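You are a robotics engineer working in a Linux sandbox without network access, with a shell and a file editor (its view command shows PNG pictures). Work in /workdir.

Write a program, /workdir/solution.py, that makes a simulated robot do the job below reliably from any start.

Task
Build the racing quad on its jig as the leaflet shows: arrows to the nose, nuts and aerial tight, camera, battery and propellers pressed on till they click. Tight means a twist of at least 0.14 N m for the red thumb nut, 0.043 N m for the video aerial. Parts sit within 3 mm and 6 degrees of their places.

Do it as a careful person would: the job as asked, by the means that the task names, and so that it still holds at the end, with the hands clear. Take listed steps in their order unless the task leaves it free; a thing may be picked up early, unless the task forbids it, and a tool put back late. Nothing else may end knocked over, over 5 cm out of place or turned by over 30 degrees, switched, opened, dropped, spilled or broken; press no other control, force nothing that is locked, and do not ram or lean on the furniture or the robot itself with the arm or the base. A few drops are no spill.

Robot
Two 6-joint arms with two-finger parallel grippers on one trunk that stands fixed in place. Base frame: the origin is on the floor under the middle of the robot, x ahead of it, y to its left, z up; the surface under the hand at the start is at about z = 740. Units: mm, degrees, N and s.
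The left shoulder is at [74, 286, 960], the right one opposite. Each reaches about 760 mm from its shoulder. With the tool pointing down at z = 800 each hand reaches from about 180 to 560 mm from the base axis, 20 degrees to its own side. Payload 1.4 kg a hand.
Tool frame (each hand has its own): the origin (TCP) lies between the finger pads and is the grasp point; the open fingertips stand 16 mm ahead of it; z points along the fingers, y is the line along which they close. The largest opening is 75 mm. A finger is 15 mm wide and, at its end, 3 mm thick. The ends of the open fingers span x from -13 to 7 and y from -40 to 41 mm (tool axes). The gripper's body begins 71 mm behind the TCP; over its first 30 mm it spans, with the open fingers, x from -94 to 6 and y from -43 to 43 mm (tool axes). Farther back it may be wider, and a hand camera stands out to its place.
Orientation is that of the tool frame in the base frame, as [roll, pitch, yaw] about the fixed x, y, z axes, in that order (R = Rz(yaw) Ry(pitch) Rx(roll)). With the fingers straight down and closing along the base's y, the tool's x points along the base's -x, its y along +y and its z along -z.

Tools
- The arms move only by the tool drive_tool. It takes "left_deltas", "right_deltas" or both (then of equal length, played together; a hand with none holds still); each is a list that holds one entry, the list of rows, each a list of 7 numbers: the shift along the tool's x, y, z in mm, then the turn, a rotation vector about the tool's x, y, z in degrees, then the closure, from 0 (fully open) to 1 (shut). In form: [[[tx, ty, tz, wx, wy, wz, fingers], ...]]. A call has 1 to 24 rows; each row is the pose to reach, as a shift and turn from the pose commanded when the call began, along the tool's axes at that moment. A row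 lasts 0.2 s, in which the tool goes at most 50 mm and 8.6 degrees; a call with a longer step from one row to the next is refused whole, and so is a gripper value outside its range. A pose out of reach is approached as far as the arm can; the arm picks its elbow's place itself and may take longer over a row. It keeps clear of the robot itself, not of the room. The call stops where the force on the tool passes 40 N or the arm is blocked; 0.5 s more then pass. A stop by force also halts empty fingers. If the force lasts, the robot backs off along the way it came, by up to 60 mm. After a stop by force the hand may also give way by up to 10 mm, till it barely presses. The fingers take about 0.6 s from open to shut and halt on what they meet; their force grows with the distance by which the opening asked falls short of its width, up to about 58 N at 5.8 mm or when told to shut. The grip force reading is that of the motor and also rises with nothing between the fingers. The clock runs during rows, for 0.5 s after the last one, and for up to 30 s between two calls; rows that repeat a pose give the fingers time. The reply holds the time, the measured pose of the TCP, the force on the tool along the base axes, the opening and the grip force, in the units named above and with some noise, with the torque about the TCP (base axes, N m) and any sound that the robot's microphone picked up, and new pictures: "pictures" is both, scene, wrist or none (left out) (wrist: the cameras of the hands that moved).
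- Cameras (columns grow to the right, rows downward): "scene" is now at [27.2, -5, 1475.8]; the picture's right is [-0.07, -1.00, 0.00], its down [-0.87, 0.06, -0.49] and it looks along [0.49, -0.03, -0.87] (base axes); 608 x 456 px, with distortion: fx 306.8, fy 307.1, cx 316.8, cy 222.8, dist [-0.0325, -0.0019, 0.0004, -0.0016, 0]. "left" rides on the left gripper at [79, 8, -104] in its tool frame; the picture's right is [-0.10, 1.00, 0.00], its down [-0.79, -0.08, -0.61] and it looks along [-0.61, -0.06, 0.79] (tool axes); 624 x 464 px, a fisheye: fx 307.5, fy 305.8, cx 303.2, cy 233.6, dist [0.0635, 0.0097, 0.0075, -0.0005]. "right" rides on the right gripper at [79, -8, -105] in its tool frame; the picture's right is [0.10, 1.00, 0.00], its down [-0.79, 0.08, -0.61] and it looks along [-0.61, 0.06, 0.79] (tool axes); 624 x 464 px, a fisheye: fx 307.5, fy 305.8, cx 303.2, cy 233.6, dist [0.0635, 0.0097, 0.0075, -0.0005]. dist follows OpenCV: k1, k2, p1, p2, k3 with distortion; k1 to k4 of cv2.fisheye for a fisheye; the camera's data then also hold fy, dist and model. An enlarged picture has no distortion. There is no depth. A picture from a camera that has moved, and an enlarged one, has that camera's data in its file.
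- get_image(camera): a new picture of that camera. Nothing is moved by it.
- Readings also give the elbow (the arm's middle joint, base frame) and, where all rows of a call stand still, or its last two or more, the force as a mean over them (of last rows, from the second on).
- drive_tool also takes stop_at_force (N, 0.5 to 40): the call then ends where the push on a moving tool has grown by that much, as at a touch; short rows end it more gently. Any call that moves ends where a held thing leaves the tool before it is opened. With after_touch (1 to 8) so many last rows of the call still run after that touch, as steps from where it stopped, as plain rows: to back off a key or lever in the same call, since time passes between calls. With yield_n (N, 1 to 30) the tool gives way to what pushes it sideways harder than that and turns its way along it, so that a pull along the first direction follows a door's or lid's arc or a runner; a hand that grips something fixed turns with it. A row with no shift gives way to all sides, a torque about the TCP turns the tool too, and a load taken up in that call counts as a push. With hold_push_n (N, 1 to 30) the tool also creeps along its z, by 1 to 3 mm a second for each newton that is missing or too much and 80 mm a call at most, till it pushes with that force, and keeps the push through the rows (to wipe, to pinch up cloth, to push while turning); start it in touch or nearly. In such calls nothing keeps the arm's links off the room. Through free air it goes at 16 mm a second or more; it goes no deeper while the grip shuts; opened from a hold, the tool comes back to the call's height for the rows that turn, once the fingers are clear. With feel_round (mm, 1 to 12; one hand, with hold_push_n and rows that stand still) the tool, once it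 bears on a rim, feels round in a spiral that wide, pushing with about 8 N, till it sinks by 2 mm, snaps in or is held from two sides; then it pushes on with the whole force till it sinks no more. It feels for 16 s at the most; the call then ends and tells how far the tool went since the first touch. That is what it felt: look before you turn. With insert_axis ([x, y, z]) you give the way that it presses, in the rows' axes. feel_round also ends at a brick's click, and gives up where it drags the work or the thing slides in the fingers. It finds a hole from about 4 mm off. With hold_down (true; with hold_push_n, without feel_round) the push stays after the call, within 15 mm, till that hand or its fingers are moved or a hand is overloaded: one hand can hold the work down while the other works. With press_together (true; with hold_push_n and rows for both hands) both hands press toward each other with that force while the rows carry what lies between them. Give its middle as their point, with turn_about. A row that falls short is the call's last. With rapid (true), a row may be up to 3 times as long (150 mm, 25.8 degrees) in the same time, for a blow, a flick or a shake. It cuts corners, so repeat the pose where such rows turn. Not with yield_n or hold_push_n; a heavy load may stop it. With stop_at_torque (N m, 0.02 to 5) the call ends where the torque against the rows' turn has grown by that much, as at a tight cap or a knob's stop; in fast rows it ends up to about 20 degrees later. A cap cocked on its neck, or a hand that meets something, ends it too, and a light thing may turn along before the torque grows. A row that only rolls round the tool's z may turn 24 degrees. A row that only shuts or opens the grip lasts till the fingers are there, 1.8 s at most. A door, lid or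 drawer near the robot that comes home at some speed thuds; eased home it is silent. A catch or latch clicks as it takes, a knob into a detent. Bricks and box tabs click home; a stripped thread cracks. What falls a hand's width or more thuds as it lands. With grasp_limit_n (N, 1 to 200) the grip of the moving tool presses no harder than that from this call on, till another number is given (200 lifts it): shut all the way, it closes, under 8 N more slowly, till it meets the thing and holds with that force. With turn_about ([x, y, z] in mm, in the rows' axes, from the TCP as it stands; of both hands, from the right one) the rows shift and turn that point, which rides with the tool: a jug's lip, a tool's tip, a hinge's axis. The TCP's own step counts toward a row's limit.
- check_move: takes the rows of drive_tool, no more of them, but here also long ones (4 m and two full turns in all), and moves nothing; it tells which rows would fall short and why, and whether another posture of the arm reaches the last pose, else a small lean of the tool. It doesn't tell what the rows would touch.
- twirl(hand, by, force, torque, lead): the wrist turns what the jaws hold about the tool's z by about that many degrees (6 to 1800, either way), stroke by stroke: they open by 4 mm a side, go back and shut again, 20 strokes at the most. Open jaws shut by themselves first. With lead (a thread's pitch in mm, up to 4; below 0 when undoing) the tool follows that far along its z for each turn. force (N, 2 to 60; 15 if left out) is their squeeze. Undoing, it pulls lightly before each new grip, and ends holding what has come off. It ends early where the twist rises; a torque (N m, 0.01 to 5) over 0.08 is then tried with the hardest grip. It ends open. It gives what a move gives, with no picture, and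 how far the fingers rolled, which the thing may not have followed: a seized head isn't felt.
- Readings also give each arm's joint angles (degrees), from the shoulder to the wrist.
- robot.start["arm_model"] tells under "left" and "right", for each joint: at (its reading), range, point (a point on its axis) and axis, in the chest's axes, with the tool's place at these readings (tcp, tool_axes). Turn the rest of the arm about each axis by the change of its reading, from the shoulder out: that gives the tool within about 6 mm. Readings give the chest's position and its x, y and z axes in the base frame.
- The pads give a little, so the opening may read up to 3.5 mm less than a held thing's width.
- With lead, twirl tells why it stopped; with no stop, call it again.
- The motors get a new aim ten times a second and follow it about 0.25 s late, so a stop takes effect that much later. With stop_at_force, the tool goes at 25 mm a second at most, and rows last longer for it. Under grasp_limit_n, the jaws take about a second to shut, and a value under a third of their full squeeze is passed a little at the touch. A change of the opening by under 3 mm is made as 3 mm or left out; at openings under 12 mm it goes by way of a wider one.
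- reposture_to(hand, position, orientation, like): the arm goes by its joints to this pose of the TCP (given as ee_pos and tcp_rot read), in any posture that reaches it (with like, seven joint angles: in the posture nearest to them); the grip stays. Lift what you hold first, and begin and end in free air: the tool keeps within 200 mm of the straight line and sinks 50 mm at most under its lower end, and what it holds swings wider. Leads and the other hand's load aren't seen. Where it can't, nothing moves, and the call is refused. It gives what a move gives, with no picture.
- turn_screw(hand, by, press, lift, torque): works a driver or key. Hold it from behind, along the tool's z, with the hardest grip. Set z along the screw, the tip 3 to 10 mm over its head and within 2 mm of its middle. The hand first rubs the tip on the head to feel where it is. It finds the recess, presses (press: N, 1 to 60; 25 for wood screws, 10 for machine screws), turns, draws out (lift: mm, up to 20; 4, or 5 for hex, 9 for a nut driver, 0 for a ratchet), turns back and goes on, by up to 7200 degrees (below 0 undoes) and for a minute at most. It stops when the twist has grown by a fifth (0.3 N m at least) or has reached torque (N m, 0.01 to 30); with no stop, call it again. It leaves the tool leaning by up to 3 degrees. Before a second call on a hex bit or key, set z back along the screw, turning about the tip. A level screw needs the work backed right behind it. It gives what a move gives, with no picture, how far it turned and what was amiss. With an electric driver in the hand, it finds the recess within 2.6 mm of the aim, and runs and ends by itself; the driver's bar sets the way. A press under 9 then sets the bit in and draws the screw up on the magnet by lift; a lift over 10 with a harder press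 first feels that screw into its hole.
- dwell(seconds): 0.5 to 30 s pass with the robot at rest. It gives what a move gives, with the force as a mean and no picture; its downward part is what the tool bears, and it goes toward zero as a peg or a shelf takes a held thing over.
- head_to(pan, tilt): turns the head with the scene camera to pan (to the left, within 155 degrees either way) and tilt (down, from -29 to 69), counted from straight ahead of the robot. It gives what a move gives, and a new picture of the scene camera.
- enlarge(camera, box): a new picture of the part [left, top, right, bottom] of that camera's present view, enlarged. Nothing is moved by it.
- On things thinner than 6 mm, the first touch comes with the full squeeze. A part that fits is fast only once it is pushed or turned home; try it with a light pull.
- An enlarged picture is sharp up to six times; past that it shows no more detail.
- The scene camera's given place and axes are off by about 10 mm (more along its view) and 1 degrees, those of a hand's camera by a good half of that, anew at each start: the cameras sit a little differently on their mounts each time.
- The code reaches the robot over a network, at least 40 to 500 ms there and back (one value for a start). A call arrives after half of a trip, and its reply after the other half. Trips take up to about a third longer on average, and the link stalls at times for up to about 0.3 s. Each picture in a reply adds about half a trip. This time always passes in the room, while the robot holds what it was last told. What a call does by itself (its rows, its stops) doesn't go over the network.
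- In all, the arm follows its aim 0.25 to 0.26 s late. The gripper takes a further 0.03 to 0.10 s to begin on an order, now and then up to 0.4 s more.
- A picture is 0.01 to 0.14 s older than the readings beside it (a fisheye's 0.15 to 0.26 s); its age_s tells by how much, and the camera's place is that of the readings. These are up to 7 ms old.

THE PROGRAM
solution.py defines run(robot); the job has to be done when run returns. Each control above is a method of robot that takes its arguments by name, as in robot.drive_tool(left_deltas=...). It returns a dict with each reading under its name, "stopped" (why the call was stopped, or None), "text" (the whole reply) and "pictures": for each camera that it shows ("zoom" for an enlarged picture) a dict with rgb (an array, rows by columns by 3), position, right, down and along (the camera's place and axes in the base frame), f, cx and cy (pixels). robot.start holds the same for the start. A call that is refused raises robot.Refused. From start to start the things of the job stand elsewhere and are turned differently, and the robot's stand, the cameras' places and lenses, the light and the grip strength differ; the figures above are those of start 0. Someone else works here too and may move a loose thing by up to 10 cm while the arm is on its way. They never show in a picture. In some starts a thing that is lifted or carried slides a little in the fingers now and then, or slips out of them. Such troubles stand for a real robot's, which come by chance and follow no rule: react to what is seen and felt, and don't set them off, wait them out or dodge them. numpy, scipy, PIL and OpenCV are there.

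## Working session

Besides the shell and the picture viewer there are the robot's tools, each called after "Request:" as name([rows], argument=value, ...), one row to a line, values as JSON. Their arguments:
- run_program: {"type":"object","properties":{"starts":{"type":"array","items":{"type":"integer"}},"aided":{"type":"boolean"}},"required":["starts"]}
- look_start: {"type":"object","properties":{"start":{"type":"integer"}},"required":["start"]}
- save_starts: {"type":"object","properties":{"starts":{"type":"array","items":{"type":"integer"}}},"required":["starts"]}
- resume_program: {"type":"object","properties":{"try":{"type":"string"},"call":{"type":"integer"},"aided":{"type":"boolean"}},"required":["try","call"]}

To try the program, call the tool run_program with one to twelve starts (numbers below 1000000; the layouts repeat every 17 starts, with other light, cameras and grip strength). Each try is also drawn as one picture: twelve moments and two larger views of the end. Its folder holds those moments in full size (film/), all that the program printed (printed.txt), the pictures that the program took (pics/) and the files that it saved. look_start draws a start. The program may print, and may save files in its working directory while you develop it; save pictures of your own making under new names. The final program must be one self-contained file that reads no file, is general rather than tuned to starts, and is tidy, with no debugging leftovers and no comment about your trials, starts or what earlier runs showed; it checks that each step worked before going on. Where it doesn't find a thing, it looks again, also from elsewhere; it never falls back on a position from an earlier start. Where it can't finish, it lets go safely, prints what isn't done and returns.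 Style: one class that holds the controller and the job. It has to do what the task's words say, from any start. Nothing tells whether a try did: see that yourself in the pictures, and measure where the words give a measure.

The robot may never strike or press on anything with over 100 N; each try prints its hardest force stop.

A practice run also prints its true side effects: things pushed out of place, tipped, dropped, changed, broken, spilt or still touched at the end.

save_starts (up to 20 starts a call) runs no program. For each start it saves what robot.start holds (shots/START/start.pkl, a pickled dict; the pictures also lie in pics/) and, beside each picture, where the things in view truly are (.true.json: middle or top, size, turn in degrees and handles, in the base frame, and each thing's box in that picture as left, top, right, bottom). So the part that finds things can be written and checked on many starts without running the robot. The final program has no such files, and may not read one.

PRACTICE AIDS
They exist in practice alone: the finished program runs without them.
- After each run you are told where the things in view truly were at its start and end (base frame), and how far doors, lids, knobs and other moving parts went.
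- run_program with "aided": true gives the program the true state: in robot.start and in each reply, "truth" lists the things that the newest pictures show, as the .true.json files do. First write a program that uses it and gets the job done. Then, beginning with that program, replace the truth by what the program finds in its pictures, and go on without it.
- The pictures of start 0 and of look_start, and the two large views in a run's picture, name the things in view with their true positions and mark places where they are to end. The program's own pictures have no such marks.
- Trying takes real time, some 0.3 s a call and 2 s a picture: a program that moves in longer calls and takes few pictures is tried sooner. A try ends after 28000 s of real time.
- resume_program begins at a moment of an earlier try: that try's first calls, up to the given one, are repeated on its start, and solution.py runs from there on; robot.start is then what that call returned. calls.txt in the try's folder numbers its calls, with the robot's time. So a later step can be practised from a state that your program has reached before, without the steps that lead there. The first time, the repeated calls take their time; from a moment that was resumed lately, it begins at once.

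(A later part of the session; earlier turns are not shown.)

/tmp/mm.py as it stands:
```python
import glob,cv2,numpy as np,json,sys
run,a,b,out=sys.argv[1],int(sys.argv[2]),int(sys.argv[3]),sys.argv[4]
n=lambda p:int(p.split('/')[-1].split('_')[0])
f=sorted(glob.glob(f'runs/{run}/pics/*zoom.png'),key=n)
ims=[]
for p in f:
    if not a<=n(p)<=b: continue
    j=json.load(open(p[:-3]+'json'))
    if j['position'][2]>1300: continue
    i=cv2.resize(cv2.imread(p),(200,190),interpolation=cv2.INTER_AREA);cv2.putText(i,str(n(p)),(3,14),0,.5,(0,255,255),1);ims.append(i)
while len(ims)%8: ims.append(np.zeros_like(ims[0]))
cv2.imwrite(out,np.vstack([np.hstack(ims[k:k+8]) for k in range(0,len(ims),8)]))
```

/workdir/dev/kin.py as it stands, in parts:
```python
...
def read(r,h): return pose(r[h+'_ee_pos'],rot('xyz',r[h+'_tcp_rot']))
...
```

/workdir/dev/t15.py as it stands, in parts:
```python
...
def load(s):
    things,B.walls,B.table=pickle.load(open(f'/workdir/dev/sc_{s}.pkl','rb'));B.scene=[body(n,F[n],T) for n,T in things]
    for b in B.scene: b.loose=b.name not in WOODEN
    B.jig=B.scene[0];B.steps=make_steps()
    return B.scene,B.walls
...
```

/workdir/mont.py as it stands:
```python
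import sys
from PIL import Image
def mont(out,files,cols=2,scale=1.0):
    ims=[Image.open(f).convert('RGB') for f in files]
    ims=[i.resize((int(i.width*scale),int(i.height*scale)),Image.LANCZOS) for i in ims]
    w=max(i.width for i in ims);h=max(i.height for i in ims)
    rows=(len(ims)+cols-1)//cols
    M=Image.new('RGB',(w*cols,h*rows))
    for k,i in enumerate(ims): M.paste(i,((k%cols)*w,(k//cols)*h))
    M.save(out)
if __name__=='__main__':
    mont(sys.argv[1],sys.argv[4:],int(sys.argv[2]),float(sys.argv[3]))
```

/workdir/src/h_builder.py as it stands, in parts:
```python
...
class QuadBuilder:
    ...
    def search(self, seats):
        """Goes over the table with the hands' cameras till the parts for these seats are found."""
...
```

```bash
cd /workdir && awk '/def descend\(/,/def press\(/' solution.py; grep -n "^[A-Z_, ]* = " solution.py | sed -n '30,80p' | cut -c1-190
```

```text
    def descend(self, arm, T, height, beyond=0.0):
        """Brings the hand down to T, or beyond it, at a steady pace and after a small swing.
        In this way the joints' friction and play always act alike, and the path can be repeated."""
        heights = np.r_[np.linspace(height, 0, int(height / 3.2) + 1), -np.linspace(0, beyond, int(beyond / 2.5) + 1)[1:]]
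        sides = np.interp(heights, [0, height - 12, height], [0, 1, 7])
        path = [(6, 8, height + 3), (-4, 8, height + 6), *np.c_[0 * sides, sides, heights]]
        rows = self.around(arm, T, path - TRAILING)
        lead = line(arm.aim, raised(arm.aim, max(0, rows[0][2, 3] - arm.aim[2, 3])), 16)
        self.drive_freely(arm, lead[:-1] + line(lead[-1], rows[0], 25) + rows[1:])
        return arm.read[:3, 3] - command_for(arm, T)[:3, 3]

    def hover(self, arm, T, height=24):
        """Descends to T in free air, and takes up by how much the hand misses it."""
        miss = self.descend(arm, T, height)
        askew = norm(step_of(inverse(arm.aim) @ arm.read)[3:]) > 0.9
        arm.aim = pose(arm.aim[:3, 3] + miss, (arm.read if askew else arm.aim)[:3, :3])

    def travel(self, arm, T, opening=None):
        """Takes the hand, with what it holds, through the air to T."""
        load = carry(arm.grip, arm.held.form.edges[::5, :3]) if arm.held else []
        space = map_space([thing for thing in self.scene if thing is not arm.held], self.walls)
        way = way_between(space, arm, true_tool(arm, arm.aim, arm.errors), T, opening or arm.gap, load)
        if way is None:
            raise Trouble("no free way was found")
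        self.follow(arm, list(links_of(arm.side, way)[0]), opening, 25 if arm.held else 40)

    def park(self, arm):
        if arm.parked:
            return
        goal = park_posture(arm.side)
        if self.scene:
            self.travel(arm, true_tool(arm, links_of(arm.side, goal)[0], arm.errors))
        else:
            self.follow(arm, list(links_of(arm.side, np.linspace(posture_of(arm.side, arm.aim), goal, 40))[0]))
        arm.parked = True

    def take_turn(self, arm):
        """Clears the bench for this arm."""
        for other in self.arms:
            if other is not arm:
                self.park(other)

    # ------------------------------------------------------------ looking with the head

    def enlarged(self, camera, low, high):
        return self.robot.enlarge(camera=camera, box=[int(v) for v in (*low, *high)])["pictures"]["zoom"]

    def view_table(self, pan, tilt):
        """A sharp view of the whole table from the head, with the table's tone and outline in it."""
        for arm in self.arms:
            self.park(arm)
        lens = self.robot.head_to(pan=pan, tilt=tilt)["pictures"]["scene"]
        size = np.array(lens["rgb"].shape[1::-1])
        wide = make_view(self.enlarged("scene", (0, 0), size))
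        table = table_tone(wide)
        outline = outline_of(table_patch(wide, table))
        uv = (outline - wide.centre) / wide.f * lens["f"] + (lens["cx"], lens["cy"])
        low, high, tile = np.maximum(uv.min(0) - 4, 0), np.minimum(uv.max(0) + 4, size), lens["f"] * np.array([0.495, 0.371])
        columns, rows = [np.linspace(a, b - t, int((b - a) / (t - 3)) + 1) for a, b, t in zip(low, high, tile)]
        view = make_view(stitch([self.enlarged("scene", (x, y), (x, y) + tile) for y in rows for x in columns]))
        view.table, view.outline = table, pixels(view, on_plane(wide, outline, TABLE_Z))
        label_colours(view, table, on_plane(view, view.outline, TABLE_Z))
        return view

    def find_fixtures(self, view):
        """Finds the jig, the stands and the walls; from then on, all places count from the jig."""
        scene = []
        for name in WOODEN:
            take_stock(view, self.forms, scene, [name], [])
            if not scene or scene[-1].name != name:
                raise Trouble(f"the {name} was not found")
            view.spread = spread_of(7, 12, 1, 1)
            fit([view], scene, scene, 8)
            view.spread = None
        best_twin(view, scene[0], scene)
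        for thing in scene:
            settle(thing, thing.T, level_spread(thing.T, 2.5, 0.15, 0.15, 2.5))
        self.scene, self.jig, self.table = scene, scene[0], on_plane(view, view.outline, TABLE_Z)
        self.last_seen = self.jig.T[:3, 3]
        settle(self.jig, flat(*self.jig.T[:2, 3], TABLE_Z, yaw_of(self.jig.T)), None)
        self.leaflet = find_leaflet(view, table_patch(view, view.table), self.forms["leaflet"])
        self.walls = [(middle, normal, np.inf) for middle, normal in long_edges(self.table) if 0.3 < normal[0] < 0.9]
        self.walls.append((self.leaflet.T[:3, 3], self.leaflet.T[:3, :3] @ turn("y", LEAFLET_LEAN)[:, 0], 210))

    def recognise(self, view):
        """Lays the view on what is known, and forgets the loose parts that are no longer where they were."""
        view.spread = spread_of(7, 12, 1, 1)
        if not find_bearings(view, self.scene, 60):
            raise Trouble("the head's camera did not find its bearings")
        view.spread = None
        self.scene = [thing for thing in self.scene
                      if not thing.loose or thing.sought < 15 or thing.score > 0.5 or (thing.score > SEEN and rate(view, thing) > 0.8)]
        for thing in self.scene:
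            take_pixels(view, thing)
            thing.T = thing.prior

    def survey(self, seats):
        """Looks the table over with the head's camera, each time a little differently, and finds the loose parts.
        Once the work has begun, a part for these seats that isn't plain to see is left to the hands' cameras."""
        view = self.view_table(4 * np.sin(2 * self.surveys), 58)
        labels, self.leads = view.labels.copy(), []
        self.surveys += 1
        if self.jig:
            self.recognise(view)
        else:
            self.find_fixtures(view)
        wanted = self.lacking(seats) if self.moves else []
        for part in self.find_parts(view, KINDS, False):
            if part.name in wanted and (part.merit < 1.5 or self.over_jig(part.T[:3, 3])):
                self.forget(part)
        view.labels = labels
        for name in self.lacking(seats):
            take_explained(view, self.scene)
            self.mask_leaflet(view)
            for low, high, _ in blobs(view, KINDS[name].colour, self.forms[name])[:3]:
                ray = sight_lines(view, [(low + high) / 2])
                self.leads.append(view.T[:3, 3] + ray[0] * (trace(self.scene, view.T[:3, 3], ray)[0] - 10))

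    def mask_leaflet(self, view):
        view.labels[cv2.dilate(inside(view, carry(self.leaflet.T, self.leaflet.form.edges[:, :3] * (1, 1.06, 1))), np.ones((3, 3))) > 0] = TAKEN

    def find_parts(self, view, names, fallen, hints=()):
        """Adds the parts of these kinds that the view shows and the scene lacks, and gives them.
        They may stand in the rack or on a free seat."""
        self.mask_leaflet(view)
        step = next(step for step in self.steps if any(seat.part is None for seat in step))
        hints = [*hints] + [("sleeve", rack.T @ pose((x, 0, 6))) for rack in self.scene if rack.name == "rack" for x in (-55, 0, 55)]
        hints += [(seat.name, raised(self.place_of(seat), RESTS[seat.fastening])) for seat in step if seat.part is None and self.moves]
        known = len(self.scene)
        take_stock(view, self.forms, self.scene, names, hints, fallen)
        for thing in self.scene[known:]:
            best_twin(view, thing, self.scene)
            settle(thing, grounded(view, thing), level_spread(thing.T, 3, *((2.5, 2.5) if thing.leaning else (0.15, 0.15)), 2.5))
            thing.loose, thing.sure = True, fallen or not KINDS[thing.name].attitudes or (not self.moves and tilt_of(thing.T) < 30)
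        return self.scene[known:]

    # ------------------------------------------------------------ looking with a hand

    def zoom(self, arm, points):
        """A view from the hand's camera that takes in these points."""
        local = carry(inverse(true_camera(arm, arm.read, arm.errors)), points)
        angles = np.arctan2(norm(local[:, :2]), local[:, 2])[:, None]
        centre = np.array([arm.lens["cx"], arm.lens["cy"]])
        uv = (centre + arm.lens["f"] * angles * (1 + 0.06 * angles ** 2) * unit(local[:, :2])).clip((70, 0), (550, 460))
        half = np.clip((uv.max(0) - uv.min(0)).max() / 2 + 15, 100, 225)
        middle = np.clip((uv.max(0) + uv.min(0)) / 2, half, (620 - half, 460 - half))
        picture = self.enlarged(arm.side, middle - half, middle + half)
        arm.read = camera_pose(picture) @ inverse(arm.given_mount)
        view = make_view(picture, *expect_camera(arm, arm.read))
        view.riders = [(body("hand", hand_shape(arm.gap), None), inverse(arm.mount))]
        return view

    def find_fingers(self, arm):
        """Measures where the hand's camera sits, from the fingers in its picture."""
        hand = body("hand", hand_shape(arm.gap), self.hand_pose(arm))
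        view = self.zoom(arm, carry(hand.T, hand.form.edges[:, :3]))
        hand.T, view.riders, tried = view.T @ inverse(arm.mount), [], []
        for depth in (0, -5, 5, -10, 10):
            view.T = view.prior @ pose((0, 0, depth))
            view.spread = spread_of(5, 8, 0.6, 0.6)
            lock_on(view, [hand], [], 39)
            fit([view], [hand], [], 14)
            tried.append((hand.score, inverse(hand.T) @ view.T))
        score, mount = max(tried, key=lambda trial: trial[0])
        if score < 0.5:
            raise Trouble(f"the {arm.side} fingers were not made out")
        arm.mount = mount

    def look(self, arm, points, target=None):
        """Fits the camera, the things in view and the part in the hand to a new picture around the points."""
        view = self.zoom(arm, points)
        others = [thing for thing in self.scene if thing is not arm.held]
        for thing in others:
            thing.T, thing.score, thing.sought = thing.prior, 0.0, 0
        if arm.held:
            self.fit_held(arm, view, others)
        things = [thing for thing in others if in_frame(view, pixels(view, carry(thing.T, thing.form.edges[::20, :3]))).any()]
        distance = norm(np.mean(points, 0) - view.T[:3, 3])
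        doubt = np.sqrt(np.trace(view.spread[:3, :3]) + np.radians(distance) ** 2 * np.trace(view.spread[3:, 3:]))
        view.placed = find_bearings(view, things, int(np.clip((1.5 * doubt + 3) * view.f / distance, 16, 120)))
        if not view.placed:
            return view
        learn_errors(arm, view)
        if target and target.score < 0.55:
            found = seek(view, target, others, target.spread + level_spread(target.T, 3, 0.3, 0.3, 3), 10)
            if found.score > target.score + 0.04:
                target.T, target.score, target.doubt = found.T, found.score, found.doubt
        for thing in things:
            if thing.loose and thing.score > (SEEN if thing is target else 0.55):
                settle(thing, grounded(view, thing), thing.doubt + level_spread(thing.T, 0.6, 0.1, 0.1, 0.6))
            elif thing.score < SEEN or thing.loose:
                thing.T = thing.prior
        return view

    def fit_held(self, arm, view, others):
        """Measures how the part sits in the fingers, where it may have slid."""
        part, hand = arm.held, view.T @ inverse(arm.mount)
        settle(part, hand @ arm.first_grip, None)
        found = seek(view, part, others, spread_within(arm.first_grip, (0.7, 0.3, 0.7, 0.7, 1.5, 0.7)), 1)
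        sliding = spread_within(arm.first_grip, (2.5, 0.4, 2.5, 1, 6, 1)) + spread_of(0, 0, 0, 8 * ("propeller" in part.name))
        slid = seek(view, part, others, sliding, 3 if found.score > 0.6 else 12)
        if slid.score > max(found.score + 0.06, SEEN) and slid.sought >= FEW:
            found, arm.first_grip = slid, inverse(hand) @ slid.T
        part.T, part.score, part.sought, arm.grip = found.T, found.score, found.sought, inverse(hand) @ found.T
        view.riders.append((part, inverse(arm.mount) @ arm.grip))

    def calibrate(self, arm):
        """Learns the arm's errors from some looks at the jig."""
        self.park(arm)
        self.find_fingers(arm)
        self.take_turn(arm)
        middle = self.jig.T[:3, 3]
        out = unit((middle - shoulder_of(arm.side)) * (1, 1, 0))
        bearing = np.degrees(np.arctan2(out[1], out[0]))
        for height, roll in (170, 0), (130, 45 * SIDES[arm.side]):
            place = middle + height * UP - max(30, norm((middle - shoulder_of(arm.side))[:2]) - 440) * out
            self.travel(arm, pose(place, turn("z", bearing + roll) @ DOWN @ turn("y", -10)))
            if not self.look(arm, carry(self.jig.T, 1.3 * self.jig.form.corners)).placed:
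                raise Trouble(f"the {arm.side} hand's camera did not make out the jig")
        arm.calibrated = True

    def spot(self, arm, point, names, hints=()):
        """Seeks parts of these kinds in a wide picture around a point."""
        view = self.look(arm, point + 100 * np.c_[CORNERS, np.zeros(4)])
        view.spread = None
        label_colours(view, table_tone(view), 0.88 * self.table + 0.12 * self.jig.T[:3, 3])
        take_explained(view, self.scene)
        for thing in [rider for rider, _ in view.riders] + [thing for thing in self.scene if thing.loose and thing.name in names]:
            take_pixels(view, thing)
        self.find_parts(view, names, True, hints)

    def search(self, seats):
        """Goes over the table with the hands' cameras till the parts for these seats are found."""
        low, high = self.table.min(0), self.table.max(0)
        grid = [np.array([x, y, TABLE_Z]) for x in (low[0] + 120, low[0] + 290) for y in np.arange(low[1] + 100, high[1], 180)]
        grid.sort(key=lambda point: norm(point - self.last_seen))
        likely = self.leads + [self.last_seen * (1, 1, 0) + (TABLE_Z + 15) * UP]
        for point, roll in [(p, roll) for roll in (0, 70, -70) for p in likely] + [(p, 0) for p in grid]:
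            arm, tool = vantage(map_space(self.scene, self.walls), self.arms, point, roll + 25 * np.sin(self.surveys))
            if arm and on_table(self.table, point, -30):
                self.take_turn(arm)
                self.travel(arm, tool, OPEN)
                self.spot(arm, point, self.lacking(seats))
                if not self.lacking(seats):
                    return
        raise Trouble(f"a {self.lacking(seats)[0]} was not found")

    # ------------------------------------------------------------ taking a part and laying it down

    @staticmethod
    def surroundings(T, form, margin):
        """Points around a part, for a picture to take in."""
        return (carry(T, form.corners)[:, None] + margin * np.c_[CORNERS, np.zeros(4)]).reshape(-1, 3)

    def forget(self, part):
        self.scene, self.last_seen = [thing for thing in self.scene if thing is not part], part.T[:3, 3]

    def approach(self, arm, part, tool, opening):
        """Brings the hand over a pose at the part, and makes sure of the part from there."""
        self.take_turn(arm)
        self.travel(arm, raised(tool, HOVER + 20), opening)
        self.hover(arm, raised(tool, HOVER))
        view = self.look(arm, self.surroundings(part.T, part.form, 45), part)
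        if part.score < (SEEN if part.sure else 0.55):
            self.forget(part)
            self.spot(arm, self.last_seen, [part.name], [(part.name, part.T)] * int(part.score > SEEN))
            raise Trouble(f"the {part.name} does not lie as expected")
        if best_twin(view, part, self.scene):
            raise Trouble(f"the {part.name} lies another way round")

    def take(self, move):
        """Closes the fingers on the part as planned."""
        arm, part, grasp = move.arm, move.part, move.grasp
        relative, planned = inverse(part.T) @ move.start @ grasp.T, carry(part.T, part.form.middle)
        self.approach(arm, part, part.T @ relative, move.opening)
        if norm(carry(part.T, part.form.middle) - planned) > 15 or tilt_of(part.T @ relative @ inverse(move.start @ grasp.T)) > 8:
            raise Trouble(f"the {part.name} has moved")
        for _ in range(4):
            trailed = self.descend(arm, part.T @ relative, HOVER)
            arm.aim = shifted(arm.aim, np.clip(trailed, -2, 2))
            self.look(arm, self.surroundings(part.T, part.form, 10), part)
            miss = inverse(part.T @ relative) @ self.hand_pose(arm)
            if part.score < SEEN or norm(miss[:3, 3] * (1, 0.7, 1)) < 1.6:
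                break
        if part.score < SEEN or norm(miss[:3, 3]) > 3.5:
            raise Trouble(f"the fingers did not get round the {part.name}")
        self.set_opening(arm, 0, grasp_limit_n=SQUEEZE)
        miss = inverse(part.T @ relative) @ self.hand_pose(arm)
        if not (arm.gap > 2 if grasp.rough else -4.5 < arm.gap - grasp.width < 2):
            self.set_opening(arm, move.opening)
            self.forget(part)
            raise Trouble(f"the {part.name} was not grasped")
        arm.held, arm.width = part, arm.gap
        arm.grip = arm.first_grip = pose_of(step_of(inverse(miss)) * (1, 0, 1, 0, 1, 0)) @ inverse(grasp.T)

    def lift(self, arm):
        """Raises the hand till what it holds is clear of the pins and studs."""
        place = self.held_pose(arm)[:3, 3] if arm.held else self.hand_pose(arm)[:3, 3]
        self.rise(arm, max(HOVER, TABLE_Z + 90 - place[2]) if self.over_jig(place) else HOVER)

    def over_jig(self, point):
        return self.jig and np.abs(carry(inverse(self.jig.T), point)[:2]).max() < 100

    def drag(self, move):
        """Draws the part over the table with the fingertips on its top."""
        arm, part = move.arm, move.part
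        middle = carry(part.T, part.form.middle)
        self.approach(arm, part, move.tool, 0)
        tool = shifted(move.tool, carry(part.T, part.form.middle) - middle)
        self.descend(arm, tool, HOVER, BEARING)
        tool = raised(tool, -BEARING - TRAILING[2])
        self.forget(part)
        self.drive_freely(arm, list(command_for(arm, np.array(line(tool, shifted(tool, move.shift + 8 * unit(move.shift)), 6)))))
        self.lift(arm)

    def held_pose(self, arm):
        return self.hand_pose(arm) @ arm.grip

    def line_up(self, arm, goal, height, margin=12):
        """Holds the part that high over its goal, which is a function as it follows the looks."""
        part = arm.held
        self.travel(arm, raised(goal() @ inverse(arm.grip), height + 25))
        for tolerance in (3, 3, 4, 6):
            self.hover(arm, raised(goal() @ inverse(arm.grip), height))
            view = self.look(arm, np.vstack([self.surroundings(raised(goal(), h), part.form, margin) for h in (height, 0)]))
            miss = step_of(inverse(raised(goal(), height)) @ self.held_pose(arm))
            if norm(miss[:3]) < tolerance and norm(miss[3:]) < tolerance - 1:
                return view.placed and (part.score > 0.15 or part.sought < FEW)
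        return False

    def check_room(self, arm, goal):
        """Makes sure that the hand can take the part to its goal, as the part now sits in the fingers."""
        space, tool = map_space([thing for thing in self.scene if thing is not arm.held], self.walls), goal @ inverse(arm.grip)
        if hand_room(space, raised(tool, 1.5)[None], arm.gap).min() < -1 or joint_room(posture_for(arm, tool)) < 0:
            raise Trouble(f"the {arm.held.name} has slid too far in the fingers")

    def let_go(self, arm, opening):
        arm.held = None
        self.set_opening(arm, opening)

    def lay_down(self, move):
        """Puts the part on the table."""
        arm, part = move.arm, move.part
        if move.grasp.rough:
            self.travel(arm, raised(move.goal @ inverse(arm.grip), 30))
        elif self.line_up(arm, lambda: move.goal, 12, 150):
            self.check_room(arm, move.goal)
        self.descend(arm, raised(move.goal @ inverse(arm.grip), -1), 24)
        place = shifted(move.goal, (self.held_pose(arm) - move.goal)[:3, 3] * (1, 1, 0))
        self.let_go(arm, move.release)
        settle(part, place, level_spread(place, 2, 0.15, 0.15, 3))
        part.sure = True
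        if move.grasp.rough or part.score < SEEN:
            self.forget(part)
        self.lift(arm)

    # ------------------------------------------------------------ seating a part

    def miss_of(self, arm, goal):
        """Looks where the held part is, from its goal."""
        if not self.look(arm, self.surroundings(self.held_pose(arm), arm.held.form, 15)).placed:
            raise Trouble("the hand's camera did not find its bearings")
        return (self.held_pose(arm) - goal())[:3, 3]

    def landings(self, arm, goal, seat, height):
        """Lowers the part again and again, and yields its height whenever it has got onto its guides.
        The pictures may mislead by a bias, most of it along the line of sight; each miss rules some biases out."""
        if np.isfinite(height):
            yield height
        self.lift(arm)
        self.fit_held(arm, self.zoom(arm, self.surroundings(self.held_pose(arm), arm.held.form, 15)), self.scene)
        if not self.line_up(arm, goal, seat.entry + 7):
            raise Trouble(f"the {seat.name} could not be lined up")
        sight = unit((self.held_pose(arm) - true_camera(arm, arm.read, arm.errors))[:3, 3])
        draws = np.random.default_rng(self.moves).normal(size=(600, 4))
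        biases = 0.6 * draws[:, :3] + 1.6 * draws[:, 3:] * sight
        odds, heights, allowance = np.ones(len(biases)), [], np.zeros(3)
        lead = -0.3 * seat.lean * goal()[:3, 0]
        for _ in range(12):
            self.check_room(arm, goal())
            trailed = self.descend(arm, shifted(goal(), lead + allowance + (seat.entry + 1) * UP) @ inverse(arm.grip), 24, beyond=11)
            miss = self.miss_of(arm, goal) - lead
            if self.clicked() or (miss[2] < seat.entry - 3 and norm(miss[:2]) < 3.5):
                yield miss[2]
                self.rise(arm, seat.entry)
            else:
                heights.append(miss[2] - seat.entry)
            odds *= np.where(norm((miss - biases)[:, :2]) < 0.9, 0.15, 1)
            weights = odds * (0.2 + np.exp(-0.5 * (np.median(heights or 0) - biases[:, 2]) ** 2))
            likeliest = biases[np.argmax((norm(biases[:, None, :2] - biases[:, :2]) < 0.9) @ weights)]
            allowance = (likeliest - trailed.clip(-3, 3)) * (1, 1, 0)
        raise Trouble(f"the {seat.name} did not go on")

    def push_home(self, arm, goal, seat, height):
        """Wiggles the part down its guides, and gives the height at which it comes to rest."""
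        for depth in (7, 11, 15):
            heights = np.linspace(max(height - 9, 2 - depth), -depth, max(6, int(height / 3)))
            sways = np.linspace(4, 2, len(heights)) * 1j ** np.arange(len(heights))
            tool = goal() @ inverse(arm.grip)
            rows = self.around(arm, shifted(tool, seat.lean * goal()[:3, 0]), np.c_[sways.real, sways.imag, heights])
            self.drive_freely(arm, line(arm.aim, rows[0], 25) + rows[1:] + self.around(arm, tool, [(0, 0, -depth)]))
            height = self.miss_of(arm, goal)[2]
            if height < RESTS[seat.fastening] + 1.5 and abs(yaw_of(inverse(goal()) @ self.held_pose(arm))) < 3:
                break
        return height

    def press(self, arm, force):
810:TABLE, TAKEN, PALE = 0, len(PALETTE), [2, 11, 12]
813:CREDIT = np.hstack([np.eye(TAKEN), 0.1 + 0.35 * np.eye(TAKEN)])
821:ON_ITS_SIDES, UPSIDE_DOWN = [(90, 0), (-90, 0)], [(180, 0)]
822:KINDS = {name: Record(count=count, colour=colour, period=period, heights=heights, attitudes=attitudes)
832:WOODEN, BOARDS = ("jig", "tray", "rack"), ("red board", "blue board", "yellow board")
833:REVERSIBLE = ("sleeve", "green propeller", "purple propeller")
834:GLOSSY = {"nut": 0.74}  # the share of a thing that is sure to show its colour
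837:TWINS = {"jig": [(0, 180)], "camera": [(180, 0)], "nut": [(180, 0)], **dict.fromkeys(BOARDS, [(0, 90), (0, 180), (0, 270)])}
884:    T = pose(np.median(rim[level_with[level_with.sum(1).argmax()]], 0))
960:    R = turn("xy", attitude)
1011:            T = pose(eye + distance * sight_lines(view, middle), spins[spin] @ own.T) @ pose(-form.middle)
1137:CELL, FAR = 1.25, 75.0
1138:PEDESTAL_X, PEDESTAL_Z = 170.0, 895.0
1185:HAND_BALLS = hand_balls()
1208:PAD = np.array([(x, 0, z) for z in np.arange(16, -1, -0.5) for x in np.arange(6, -6.3 - 0.83 * (16 - z), -0.5)])
1209:PITCHES = (0, 12, -12, 22, -22, 32, -32, 40, -40, 46, -46)
1210:REGRASP_COST = 14.0
1213:STOPOVERS = {**{name: kind.attitudes[:3] for name, kind in KINDS.items()}, **dict.fromkeys(BOARDS, ON_ITS_SIDES + [(0, 90), (0, -90)])}
1221:        R = DOWN @ turn("y", -pitch)
1548:OPEN, HOVER = 75.0, 40.0
1549:SQUEEZE, FULL_SQUEEZE = 45.0, 200.0
1550:BEARING = 10.0  # how far the command lies under what the fingertips bear on
1551:PITCH, TWISTS = 0.75, {"nut": 0.2, "aerial": 0.12}
1552:RESTS = {None: 0.0, "click": 2.0, "thread": 4.5}  # how high over its seat a part rests before it is made fast
1553:CLICK_FORCES, FORCE_AFTER_STOP = (22, 30, 37), 2.4
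1554:HARDSHIP, PATIENCE = 12.0, 20
1555:TRAILING = np.array([0.8, 2.0, 3.8])  # how far the hand stays behind in a descent: outward, sideways and up
```

```bash
cd /workdir && P=runs/038_start44/pics; python mont.py /tmp/m3.png 3 0.8 $P/999_zoom.png $P/1001_zoom.png $P/1003_zoom.png $P/1146_zoom.png $P/1148_zoom.png $P/1150_zoom.png $P/1259_zoom.png $P/1261_zoom.png $P/1263_zoom.png; python - <<'E'
import json,numpy as np
np.set_printoptions(precision=2,suppress=True)
for n in (997,999,1001,1003,1039,1041,1043,1047,1142,1144,1146,1148,1150,1259,1261,1263,1298,1300):
    j=json.load(open(f'/workdir/runs/038_start44/pics/{n}_zoom.json'));print(n,np.array(j['position']),np.array(j['along']),round(j['f']))
E
sed -n '928,946p;1078,1093p;1190,1207p' runs/038_start44/calls.txt | tr '\n' ';'; python /tmp/mm.py 038_start35 960 1200 /tmp/m4.png
```

```text
997 [476.4  41.1 871.6] [ 0.87  0.41 -0.27] 762
999 [477.8  38.7 860.3] [ 0.87  0.42 -0.27] 746
1001 [475.2  43.7 853.9] [ 0.87  0.41 -0.27] 743
1003 [478.3  37.9 852.6] [ 0.87  0.42 -0.26] 743
1039 [475.2  17.7 854.6] [ 0.85 -0.51 -0.1 ] 773
1041 [475.3  17.5 837.4] [ 0.86 -0.51 -0.09] 853
1043 [474.6  14.4 835.7] [ 0.86 -0.5  -0.09] 846
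1047 [475.8  15.3 838.4] [ 0.86 -0.5  -0.12] 809
1142 [477.6  42.2 871.2] [ 0.87  0.38 -0.3 ] 773
1144 [475.3  42.1 867.2] [ 0.87  0.4  -0.29] 802
1146 [479.8  40.7 872.9] [ 0.87  0.4  -0.28] 755
1148 [478.8  41.3 858.1] [ 0.87  0.4  -0.28] 748
1150 [480.7  37.6 854.2] [ 0.86  0.42 -0.28] 740
1259 [473.   49.2 871.8] [ 0.9   0.34 -0.28] 764
1261 [474.1  49.2 853.4] [ 0.9   0.34 -0.27] 687
1263 [475.7  45.4 853. ] [ 0.9   0.35 -0.27] 708
1298 [463.1  51.4 869.1] [ 0.97  0.23 -0.12] 342
1300 [463.5  57.4 827.5] [ 0.97  0.24 -0.1 ] 696
928 2131.2 s enlarge;929 2135.6 s drive_tool;930 2138.3 s drive_tool;931 2138.6 s enlarge;932 2143.1 s drive_tool;933 2143.3 s enlarge;934 2148.1 s drive_tool;935 2148.3 s enlarge;936 2150.9 s drive_tool;937 2151.2 s enlarge;938 2155.4 s drive_tool;939 2159.6 s drive_tool;940 2162.9 s drive_tool;941 2164.0 s drive_tool;942 2165.4 s drive_tool;943 2167.0 s drive_tool;944 2171.2 s drive_tool;945 2172.4 s head_to;946 2172.8 s enlarge;1078 2436.8 s enlarge;1079 2440.5 s drive_tool;1080 2440.7 s enlarge;1081 2445.2 s drive_tool;1082 2445.5 s enlarge;1083 2448.2 s drive_tool;1084 2448.4 s enlarge;1085 2452.6 s drive_tool;1086 2456.7 s drive_tool;1087 2460.2 s drive_tool;1088 2461.3 s drive_tool;1089 2462.8 s drive_tool;1090 2464.4 s drive_tool;1091 2468.6 s drive_tool;1092 2469.9 s head_to;1093 2470.2 s enlarge;1190 2653.4 s enlarge;1191 2657.4 s drive_tool;1192 2660.2 s drive_tool;1193 2660.5 s enlarge;1194 2665.1 s drive_tool;1195 2665.3 s enlarge;1196 2668.2 s drive_tool;1197 2668.5 s enlarge;1198 2672.6 s drive_tool;1199 2675.8 s drive_tool;1200 2676.9 s drive_tool;1201 2680.2 s drive_tool;1202 2681.3 s drive_tool;1203 2682.8 s drive_tool;1204 2684.7 s drive_tool;1205 2688.9 s drive_tool;1206 2690.2 s head_to;1207 2690.5 s enlarge;
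```

View /tmp/m3.png

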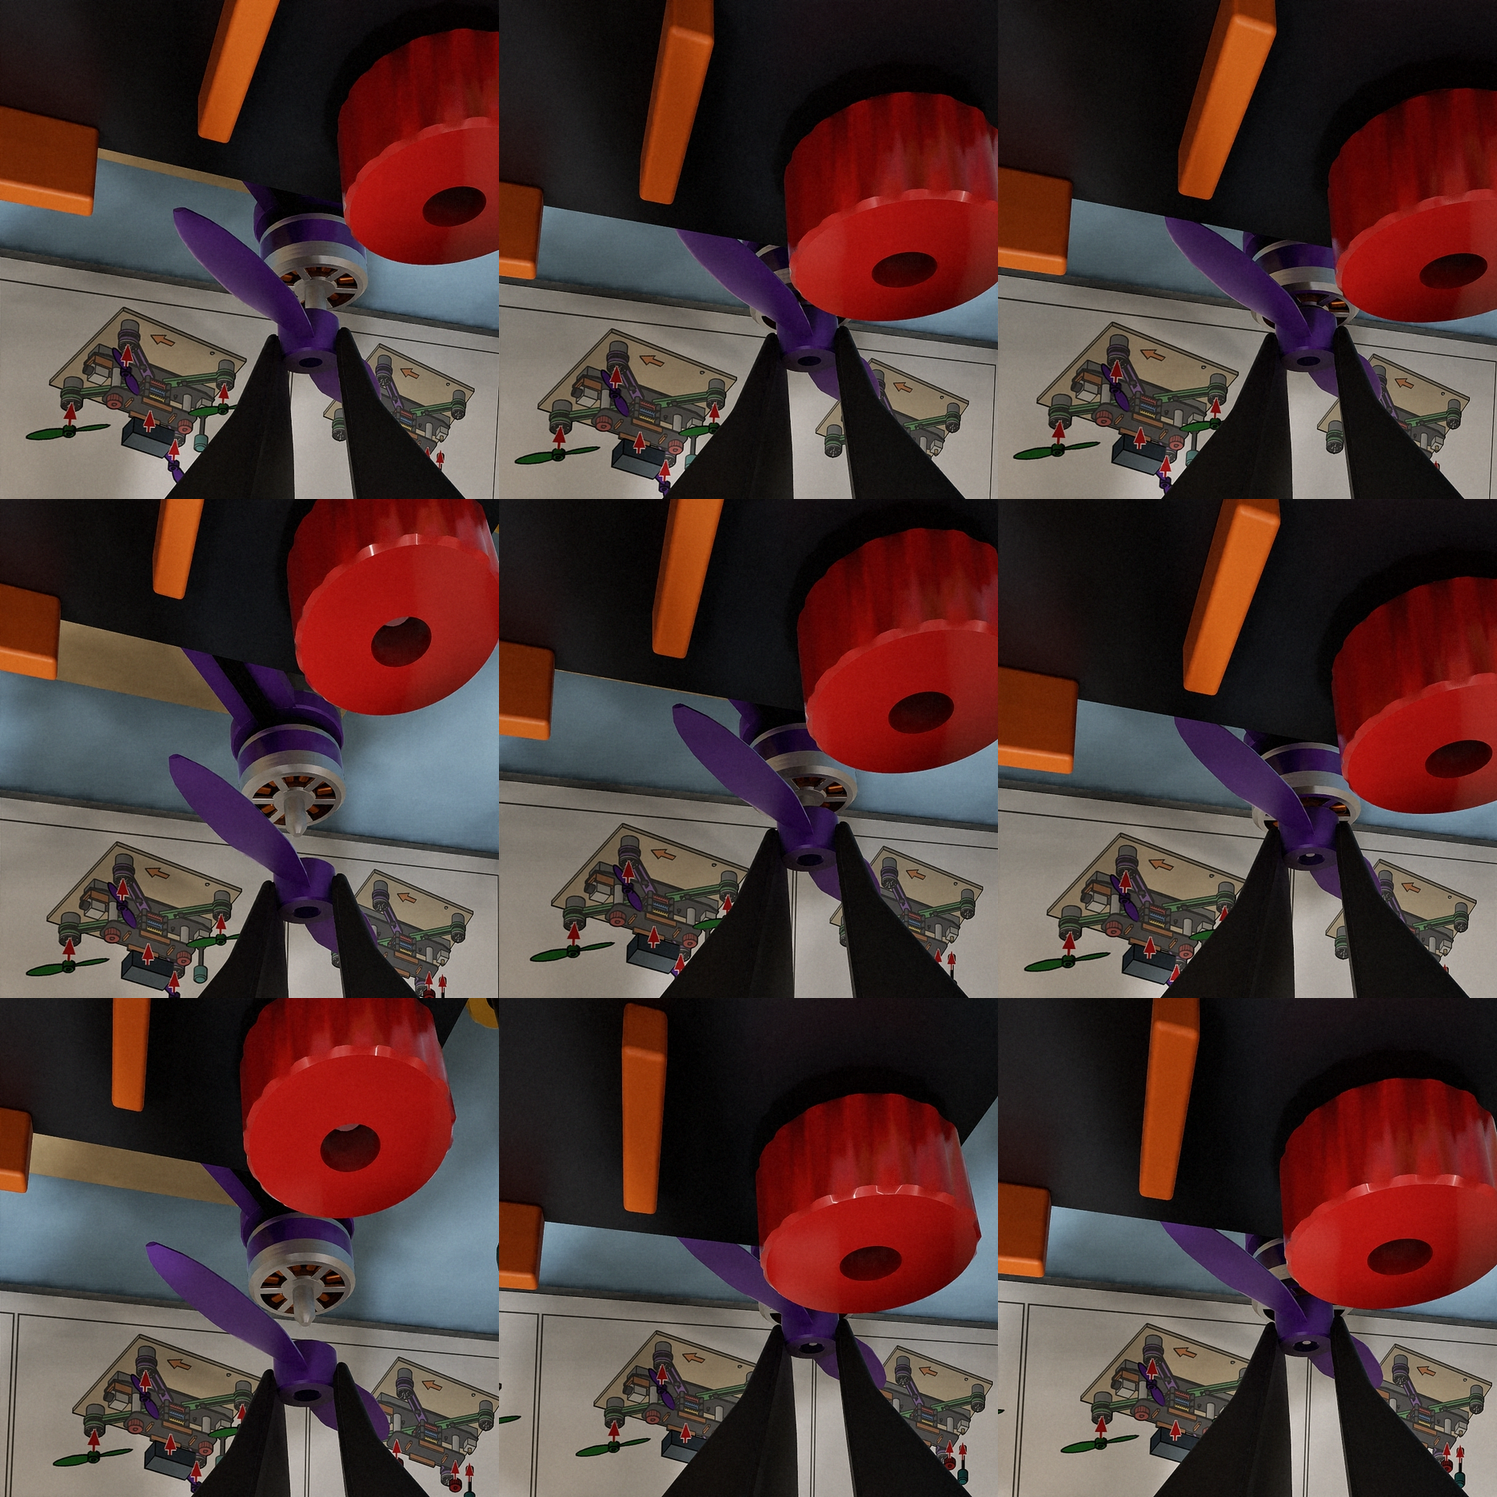

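View /tmp/m4.png

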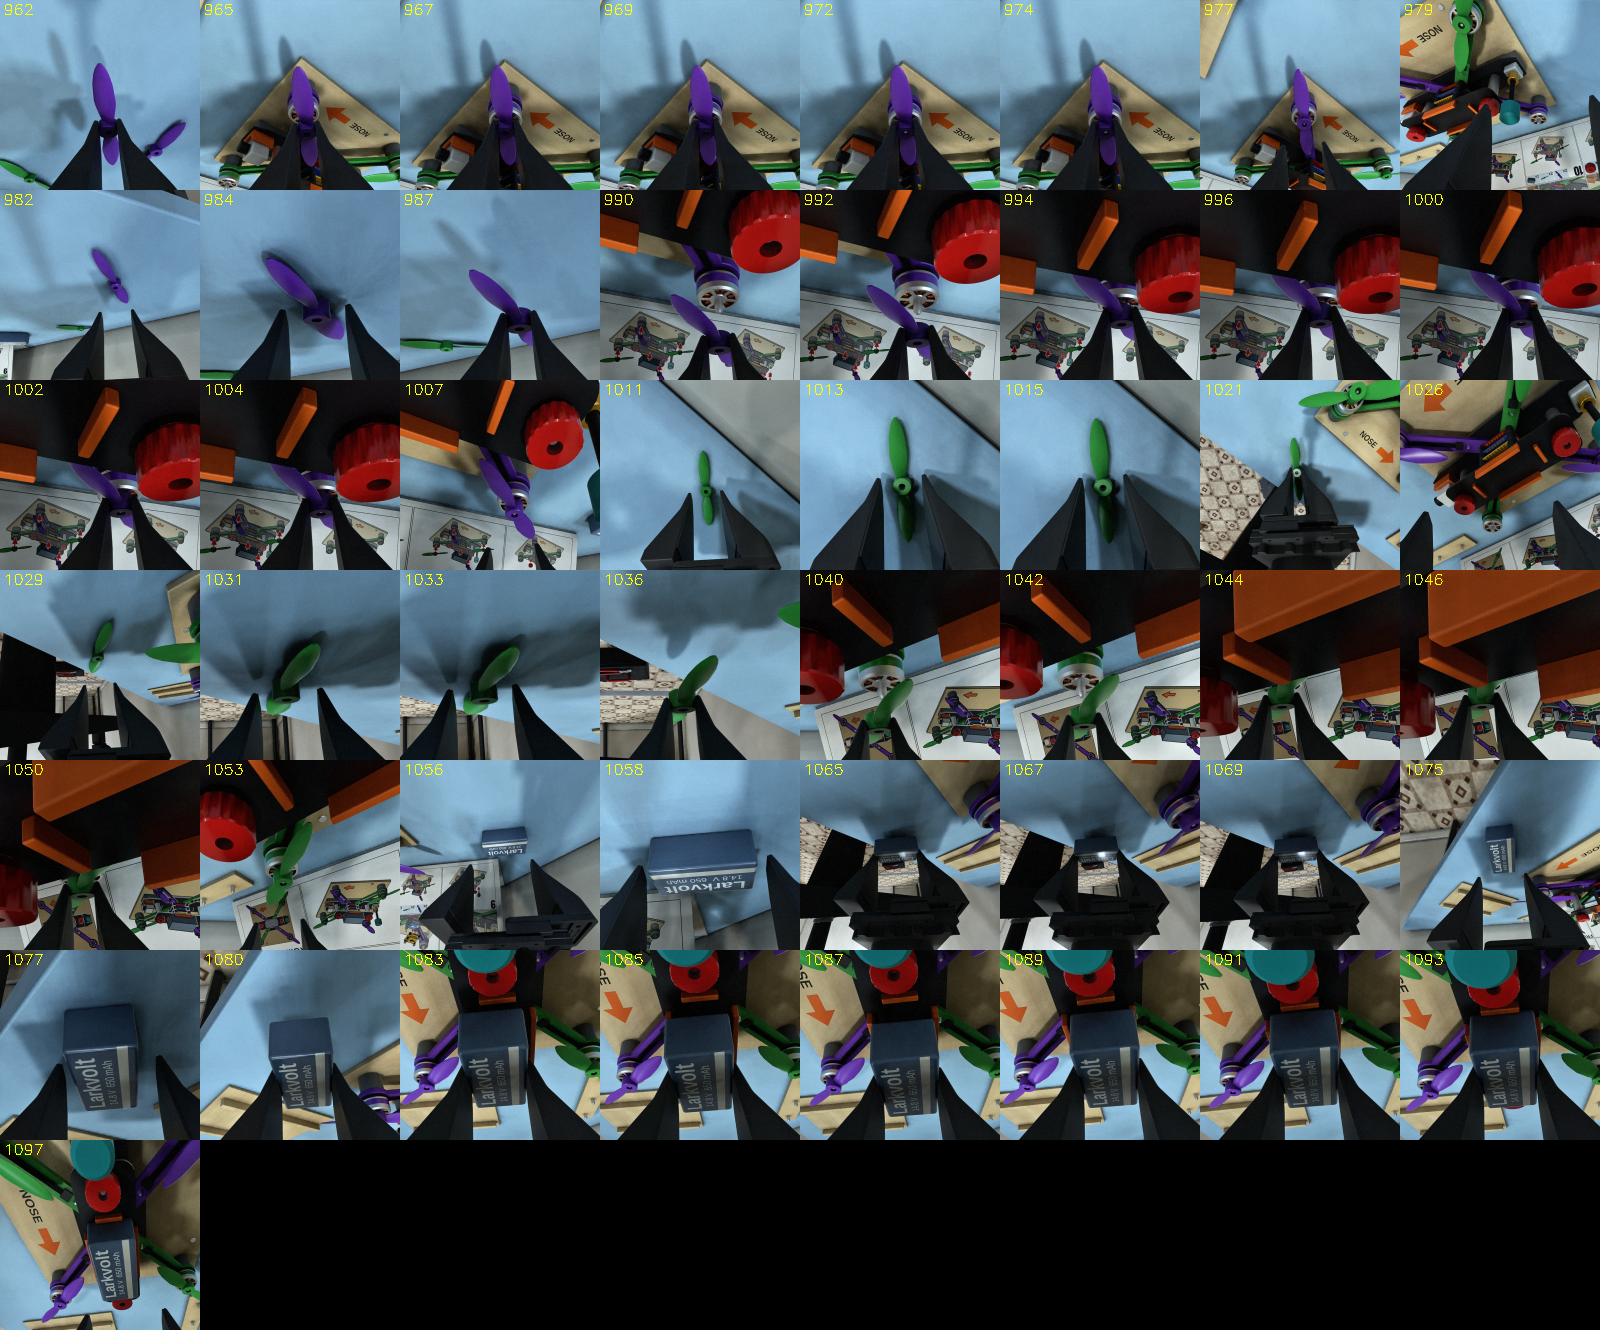

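```bash
cd /workdir && python - <<'E'
import glob,re
for f in sorted(glob.glob('runs/03[2-6]_*/log.txt')):
    L=open(f).read().split('\n');cur=None;out=[]
    for i,l in enumerate(L):
        if l.startswith(' pick'):
            cur=None
            if 'propeller' in l and 'final' in l:
                m=re.search(r'propeller (\w+).*pitch \S+ (\S+).*to \[(.*)\]',l);cur=[m[1][0],m[2],m[3].split()[:2]];out.append(cur);at=None
        if cur is None: continue
        if l.startswith(' at'): at=re.findall(r'-?\d+\.?\d*',l)
        if l.startswith(' PRESS'):
            n=L[i+1];cur.append(f"[h{at[2]} y{at[5]}] P{l.split()[1]}"+('*' if 'snap' in n else '')+('B' if 'block' in n else ''))
        elif 'snap' in l and not L[i-1].startswith(' PRESS'): cur.append('snap-other')
        if l.startswith(' seated'): cur.append('seat '+re.findall(r'-?\d+\.?\d*',l)[2])
        if l.startswith('TROUBLE'): cur.append(l[8:])
    for c in out:
        if abs(int(c[1]))>=22 or len(c)>5: print(f.split('/')[1],*c)
E
```

```text
032_start23 l 12 ['488.', '81.'] [h0.8 y-0.1] P18 [h0.8 y-0.1] P26* seat 0.9
032_start23 l 12 ['486.', '228.'] [h1. y0.6] P18 [h1. y0.6] P26* seat 0.5
032_start23 l 0 ['339.', '79.'] [h0.5 y-0.1] P18 [h0.5 y-0.1] P26* seat 0.5
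032_start23 l 32 ['338.', '227.'] [h0.8 y0.6] P18 [h0.8 y0.6] P26 [h0.8 y0.6] P33* seat 1.
033_start24 r -12 ['327.', '-83.'] [h1.8 y-0.2] P22 [h1.8 y-0.2] P30* seat -0.1
033_start24 l 32 ['475.', '-85.'] [h2.6 y0.6] P22 [h2.6 y0.6] P30* seat 1. no way was found to move the green propeller no way was found to move the green propeller no way was found to move the green propeller no way was found to move the green propeller no way was found to move the green propeller no way was found to move the green propeller no way was found to move the green propeller no way was found to move the green propeller no way was found to move the green propeller no way was found to move the green propeller no way was found to move the green propeller no way was found to move the green propeller no way was found to move the green propeller no way was found to move the green propeller
033_start25 l 0 ['519.', '178.'] [h-8.3 y-0.2] P22 [h-8.3 y-0.2] P30 [h-8.3 y-0.2] P37 the purple propeller did not click no way was found to move the purple propeller no way was found to move the purple propeller no way was found to move the purple propeller no way was found to move the purple propeller no way was found to move the purple propeller no way was found to move the purple propeller no way was found to move the purple propeller no way was found to move the purple propeller no way was found to move the purple propeller no way was found to move the purple propeller no way was found to move the purple propeller no way was found to move the purple propeller no way was found to move the purple propeller no way was found to move the purple propeller no way was found to move the purple propeller no way was found to move the purple propeller no way was found to move the purple propeller no way was found to move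 the purple propeller no way was found to move the purple propeller
033_start26 r 0 ['456.', '-32.'] [h-6.8 y-0.2] P22 [h-6.8 y-0.2] P30 [h-6.8 y-0.2] P37B the green propeller did not click
033_start26 l 0 ['454.', '115.'] [h-7.5 y0.] P22 [h-7.5 y0.] P30 [h-7.5 y0.] P37 the purple propeller did not click
033_start26 r 40 ['308.', '-35.'] the fingers did not get round the purple propeller
033_start26 r 32 ['454.', '115.'] the purple propeller is not where it was
033_start26 r 32 ['454.', '115.'] the purple propeller is not where it was
033_start26 r 40 ['308.', '-35.'] the purple propeller is not where it was in prepare the right arm was stopped: stopped in row 4 (right hand): the arm was blocked; the commanded pose is now the measured one
033_start26 l 23 ['456.', '-32.'] [h-6.6 y-0.5] P22 [h-6.6 y-0.5] P30 [h-6.6 y-0.5] P37B the green propeller did not click
033_start27 l 0 ['445.', '90.'] [h-0.5 y0.9] P22 [h-0.5 y0.9] P30 [h-0.5 y0.9] P37 the green propeller did not click
033_start27 l 12 ['445.', '89.'] [h0.5 y0.7] P22 [h0.5 y0.7] P30 [h0.5 y0.7] P37 the green propeller did not click
033_start27 l 22 ['445.', '89.'] [h6.5 y0.7] P22 the green propeller did not go on
033_start27 l 22 ['445.', '89.'] [h5.6 y0.6] P22 [h6.1 y0.4] P22 [h6.2 y0.8] P22 the green propeller did not go on
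033_start27 l 32 ['593.', '90.'] the purple propeller slipped in the fingers
033_start27 l 32 ['593.', '90.'] [h1.8 y3.2] P22 [h1.8 y3.2] P30* seat 1.
033_start27 l 12 ['445.', '89.'] [h6.6 y0.3] P22 [h6.6 y0.3] P22 the green propeller did not go on
033_start27 l 22 ['450.', '94.'] [h1.7 y-0.3] P22 [h1.7 y-0.3] P30* seat 1.1
033_start27 l -11 ['447.', '-60.'] [h2.8 y0.7] P22 [h2.8 y0.7] P30* seat -1.2
033_start27 r 46 ['594.', '-58.'] the green propeller could not be lined up
033_start27 r 46 ['594.', '-58.'] [h-0.4 y-2.6] P22 [h-0.4 y-2.6] P30B [h-0.4 y-2.6] P37B the green propeller did not click
034_start17 l 32 ['563.', '85.'] [h1.2 y1.7] P22 [h1.2 y1.7] P30* seat 1.
034_start17 l 0 ['417.', '85.'] [h1.2 y0.1] P22 [h1.2 y0.1] P30* seat 0.6
034_start17 l 40 ['566.', '-63.'] [h1.5 y-0.2] P22 [h1.5 y-0.2] P30*B seat 0.
034_start18 l 32 ['592.', '112.'] [h2.6 y0.2] P22 [h2.6 y0.2] P30* seat 1.
034_start18 l 22 ['444.', '111.'] the green propeller did not go on
034_start18 l 22 ['444.', '111.'] the green propeller did not go on
034_start18 l 21 ['448.', '114.'] [h1.3 y1.3] P22 [h1.3 y1.3] P30* seat -1.1
034_start18 r 46 ['593.', '-36.'] the green propeller has slid too far in the fingers
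034_start18 r 46 ['593.', '-36.'] the green propeller has slid too far in the fingers
034_start18 l 40 ['593.', '-36.'] [h-0.5 y0.6] P22
034_start18 r 46 ['593.', '-36.'] [h-2.7 y0.3] P22* seat 0.
034_start29 l 22 ['485.', '2.'] [h0.5 y-0.3] P22* seat 0.8
034_start29 l -11 ['337.', '-1.'] [h1.4 y0.2] P22 [h1.4 y0.2] P30* seat 0.1
034_start29 l 0 ['338.', '151.'] [h2.1 y0.] P22 [h2.1 y0.] P30* seat 0.1
035_start30 l 32 ['559.', '84.'] [h2.5 y0.2] P22 [h2.5 y0.2] P30* seat 1.1
035_start30 l 46 ['411.', '86.'] [h2. y1.7] P22 [h2. y1.7] P30B [h2. y1.7] P37B the green propeller did not click
035_start30 l 0 ['413.', '87.'] [h2. y5.3] P22 [h2. y5.3] P30 [h2. y5.3] P37 the green propeller did not click
035_start30 l 22 ['408.', '-62.'] the purple propeller could not be lined up
035_start30 r 0 ['409.', '-62.'] [h2.3 y1.2] P22 [h2.3 y1.2] P30* seat 1.9
035_start30 l 40 ['557.', '-65.'] [h2.6 y-0.7] P22 [h2.6 y-0.7] P30B [h2.6 y-0.7] P37*B seat 0.
035_start31 r 32 ['517.', '-32.'] [h1.3 y0.7] P22 [h1.3 y0.7] P30* seat 0.8
035_start31 l 12 ['373.', '-31.'] [h1.4 y2.7] P22 [h1.4 y2.7] P30* seat 1.8
035_start31 r 0 ['367.', '-179.'] [h1.3 y-0.2] P22 [h1.3 y-0.2] P30* seat 1.4
035_start32 l 12 ['564.', '216.'] [h1. y-0.6] P22 [h1. y-0.6] P30* seat 1.
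035_start32 l 22 ['563.', '68.'] [h0.7 y-0.9] P22 [h0.7 y-0.9] P30*B seat 0.9
035_start32 l 0 ['416.', '69.'] [h1.3 y0.2] P22 [h1.3 y0.2] P30* seat 1.2
036_start33 l 32 ['491.', '-73.'] [h0.9 y-1.8] P22* seat 0.7
036_start33 r 12 ['341.', '-72.'] [h2.4 y0.1] P22 [h2.4 y0.1] P30* seat 1.7
036_start42 l 22 ['523.', '22.'] [h0.3 y-1.3] P22* seat 1.
036_start42 l -12 ['374.', '22.'] [h1.7 y-0.1] P22 [h1.7 y-0.1] P30* seat 1.7
036_start42 l 32 ['376.', '171.'] [h1.1 y3.] P22 [h1.1 y3.] P30* seat 1.2
036_start45 l 12 ['521.', '241.'] [h0.9 y1.8] P22 [h0.9 y1.8] P30* seat 0.9
036_start45 l 11 ['518.', '96.'] [h0.4 y-0.8] P22 [h0.4 y-0.8] P30* seat 0.9
036_start45 l 22 ['370.', '244.'] [h0.7 y1.9] P22 [h0.7 y1.9] P30* seat 1.2
036_start45 l 32 ['372.', '95.'] [h1.9 y-1.5] P22 [h1.9 y-1.5] P30* seat 1.4
036_start53 l 22 ['541.', '26.'] [h0.7 y0.5] P22 [h0.7 y0.5] P30* seat 1.
036_start53 l 0 ['397.', '179.'] [h1.5 y1.5] P22 [h1.5 y1.5] P30* seat 0.9
```

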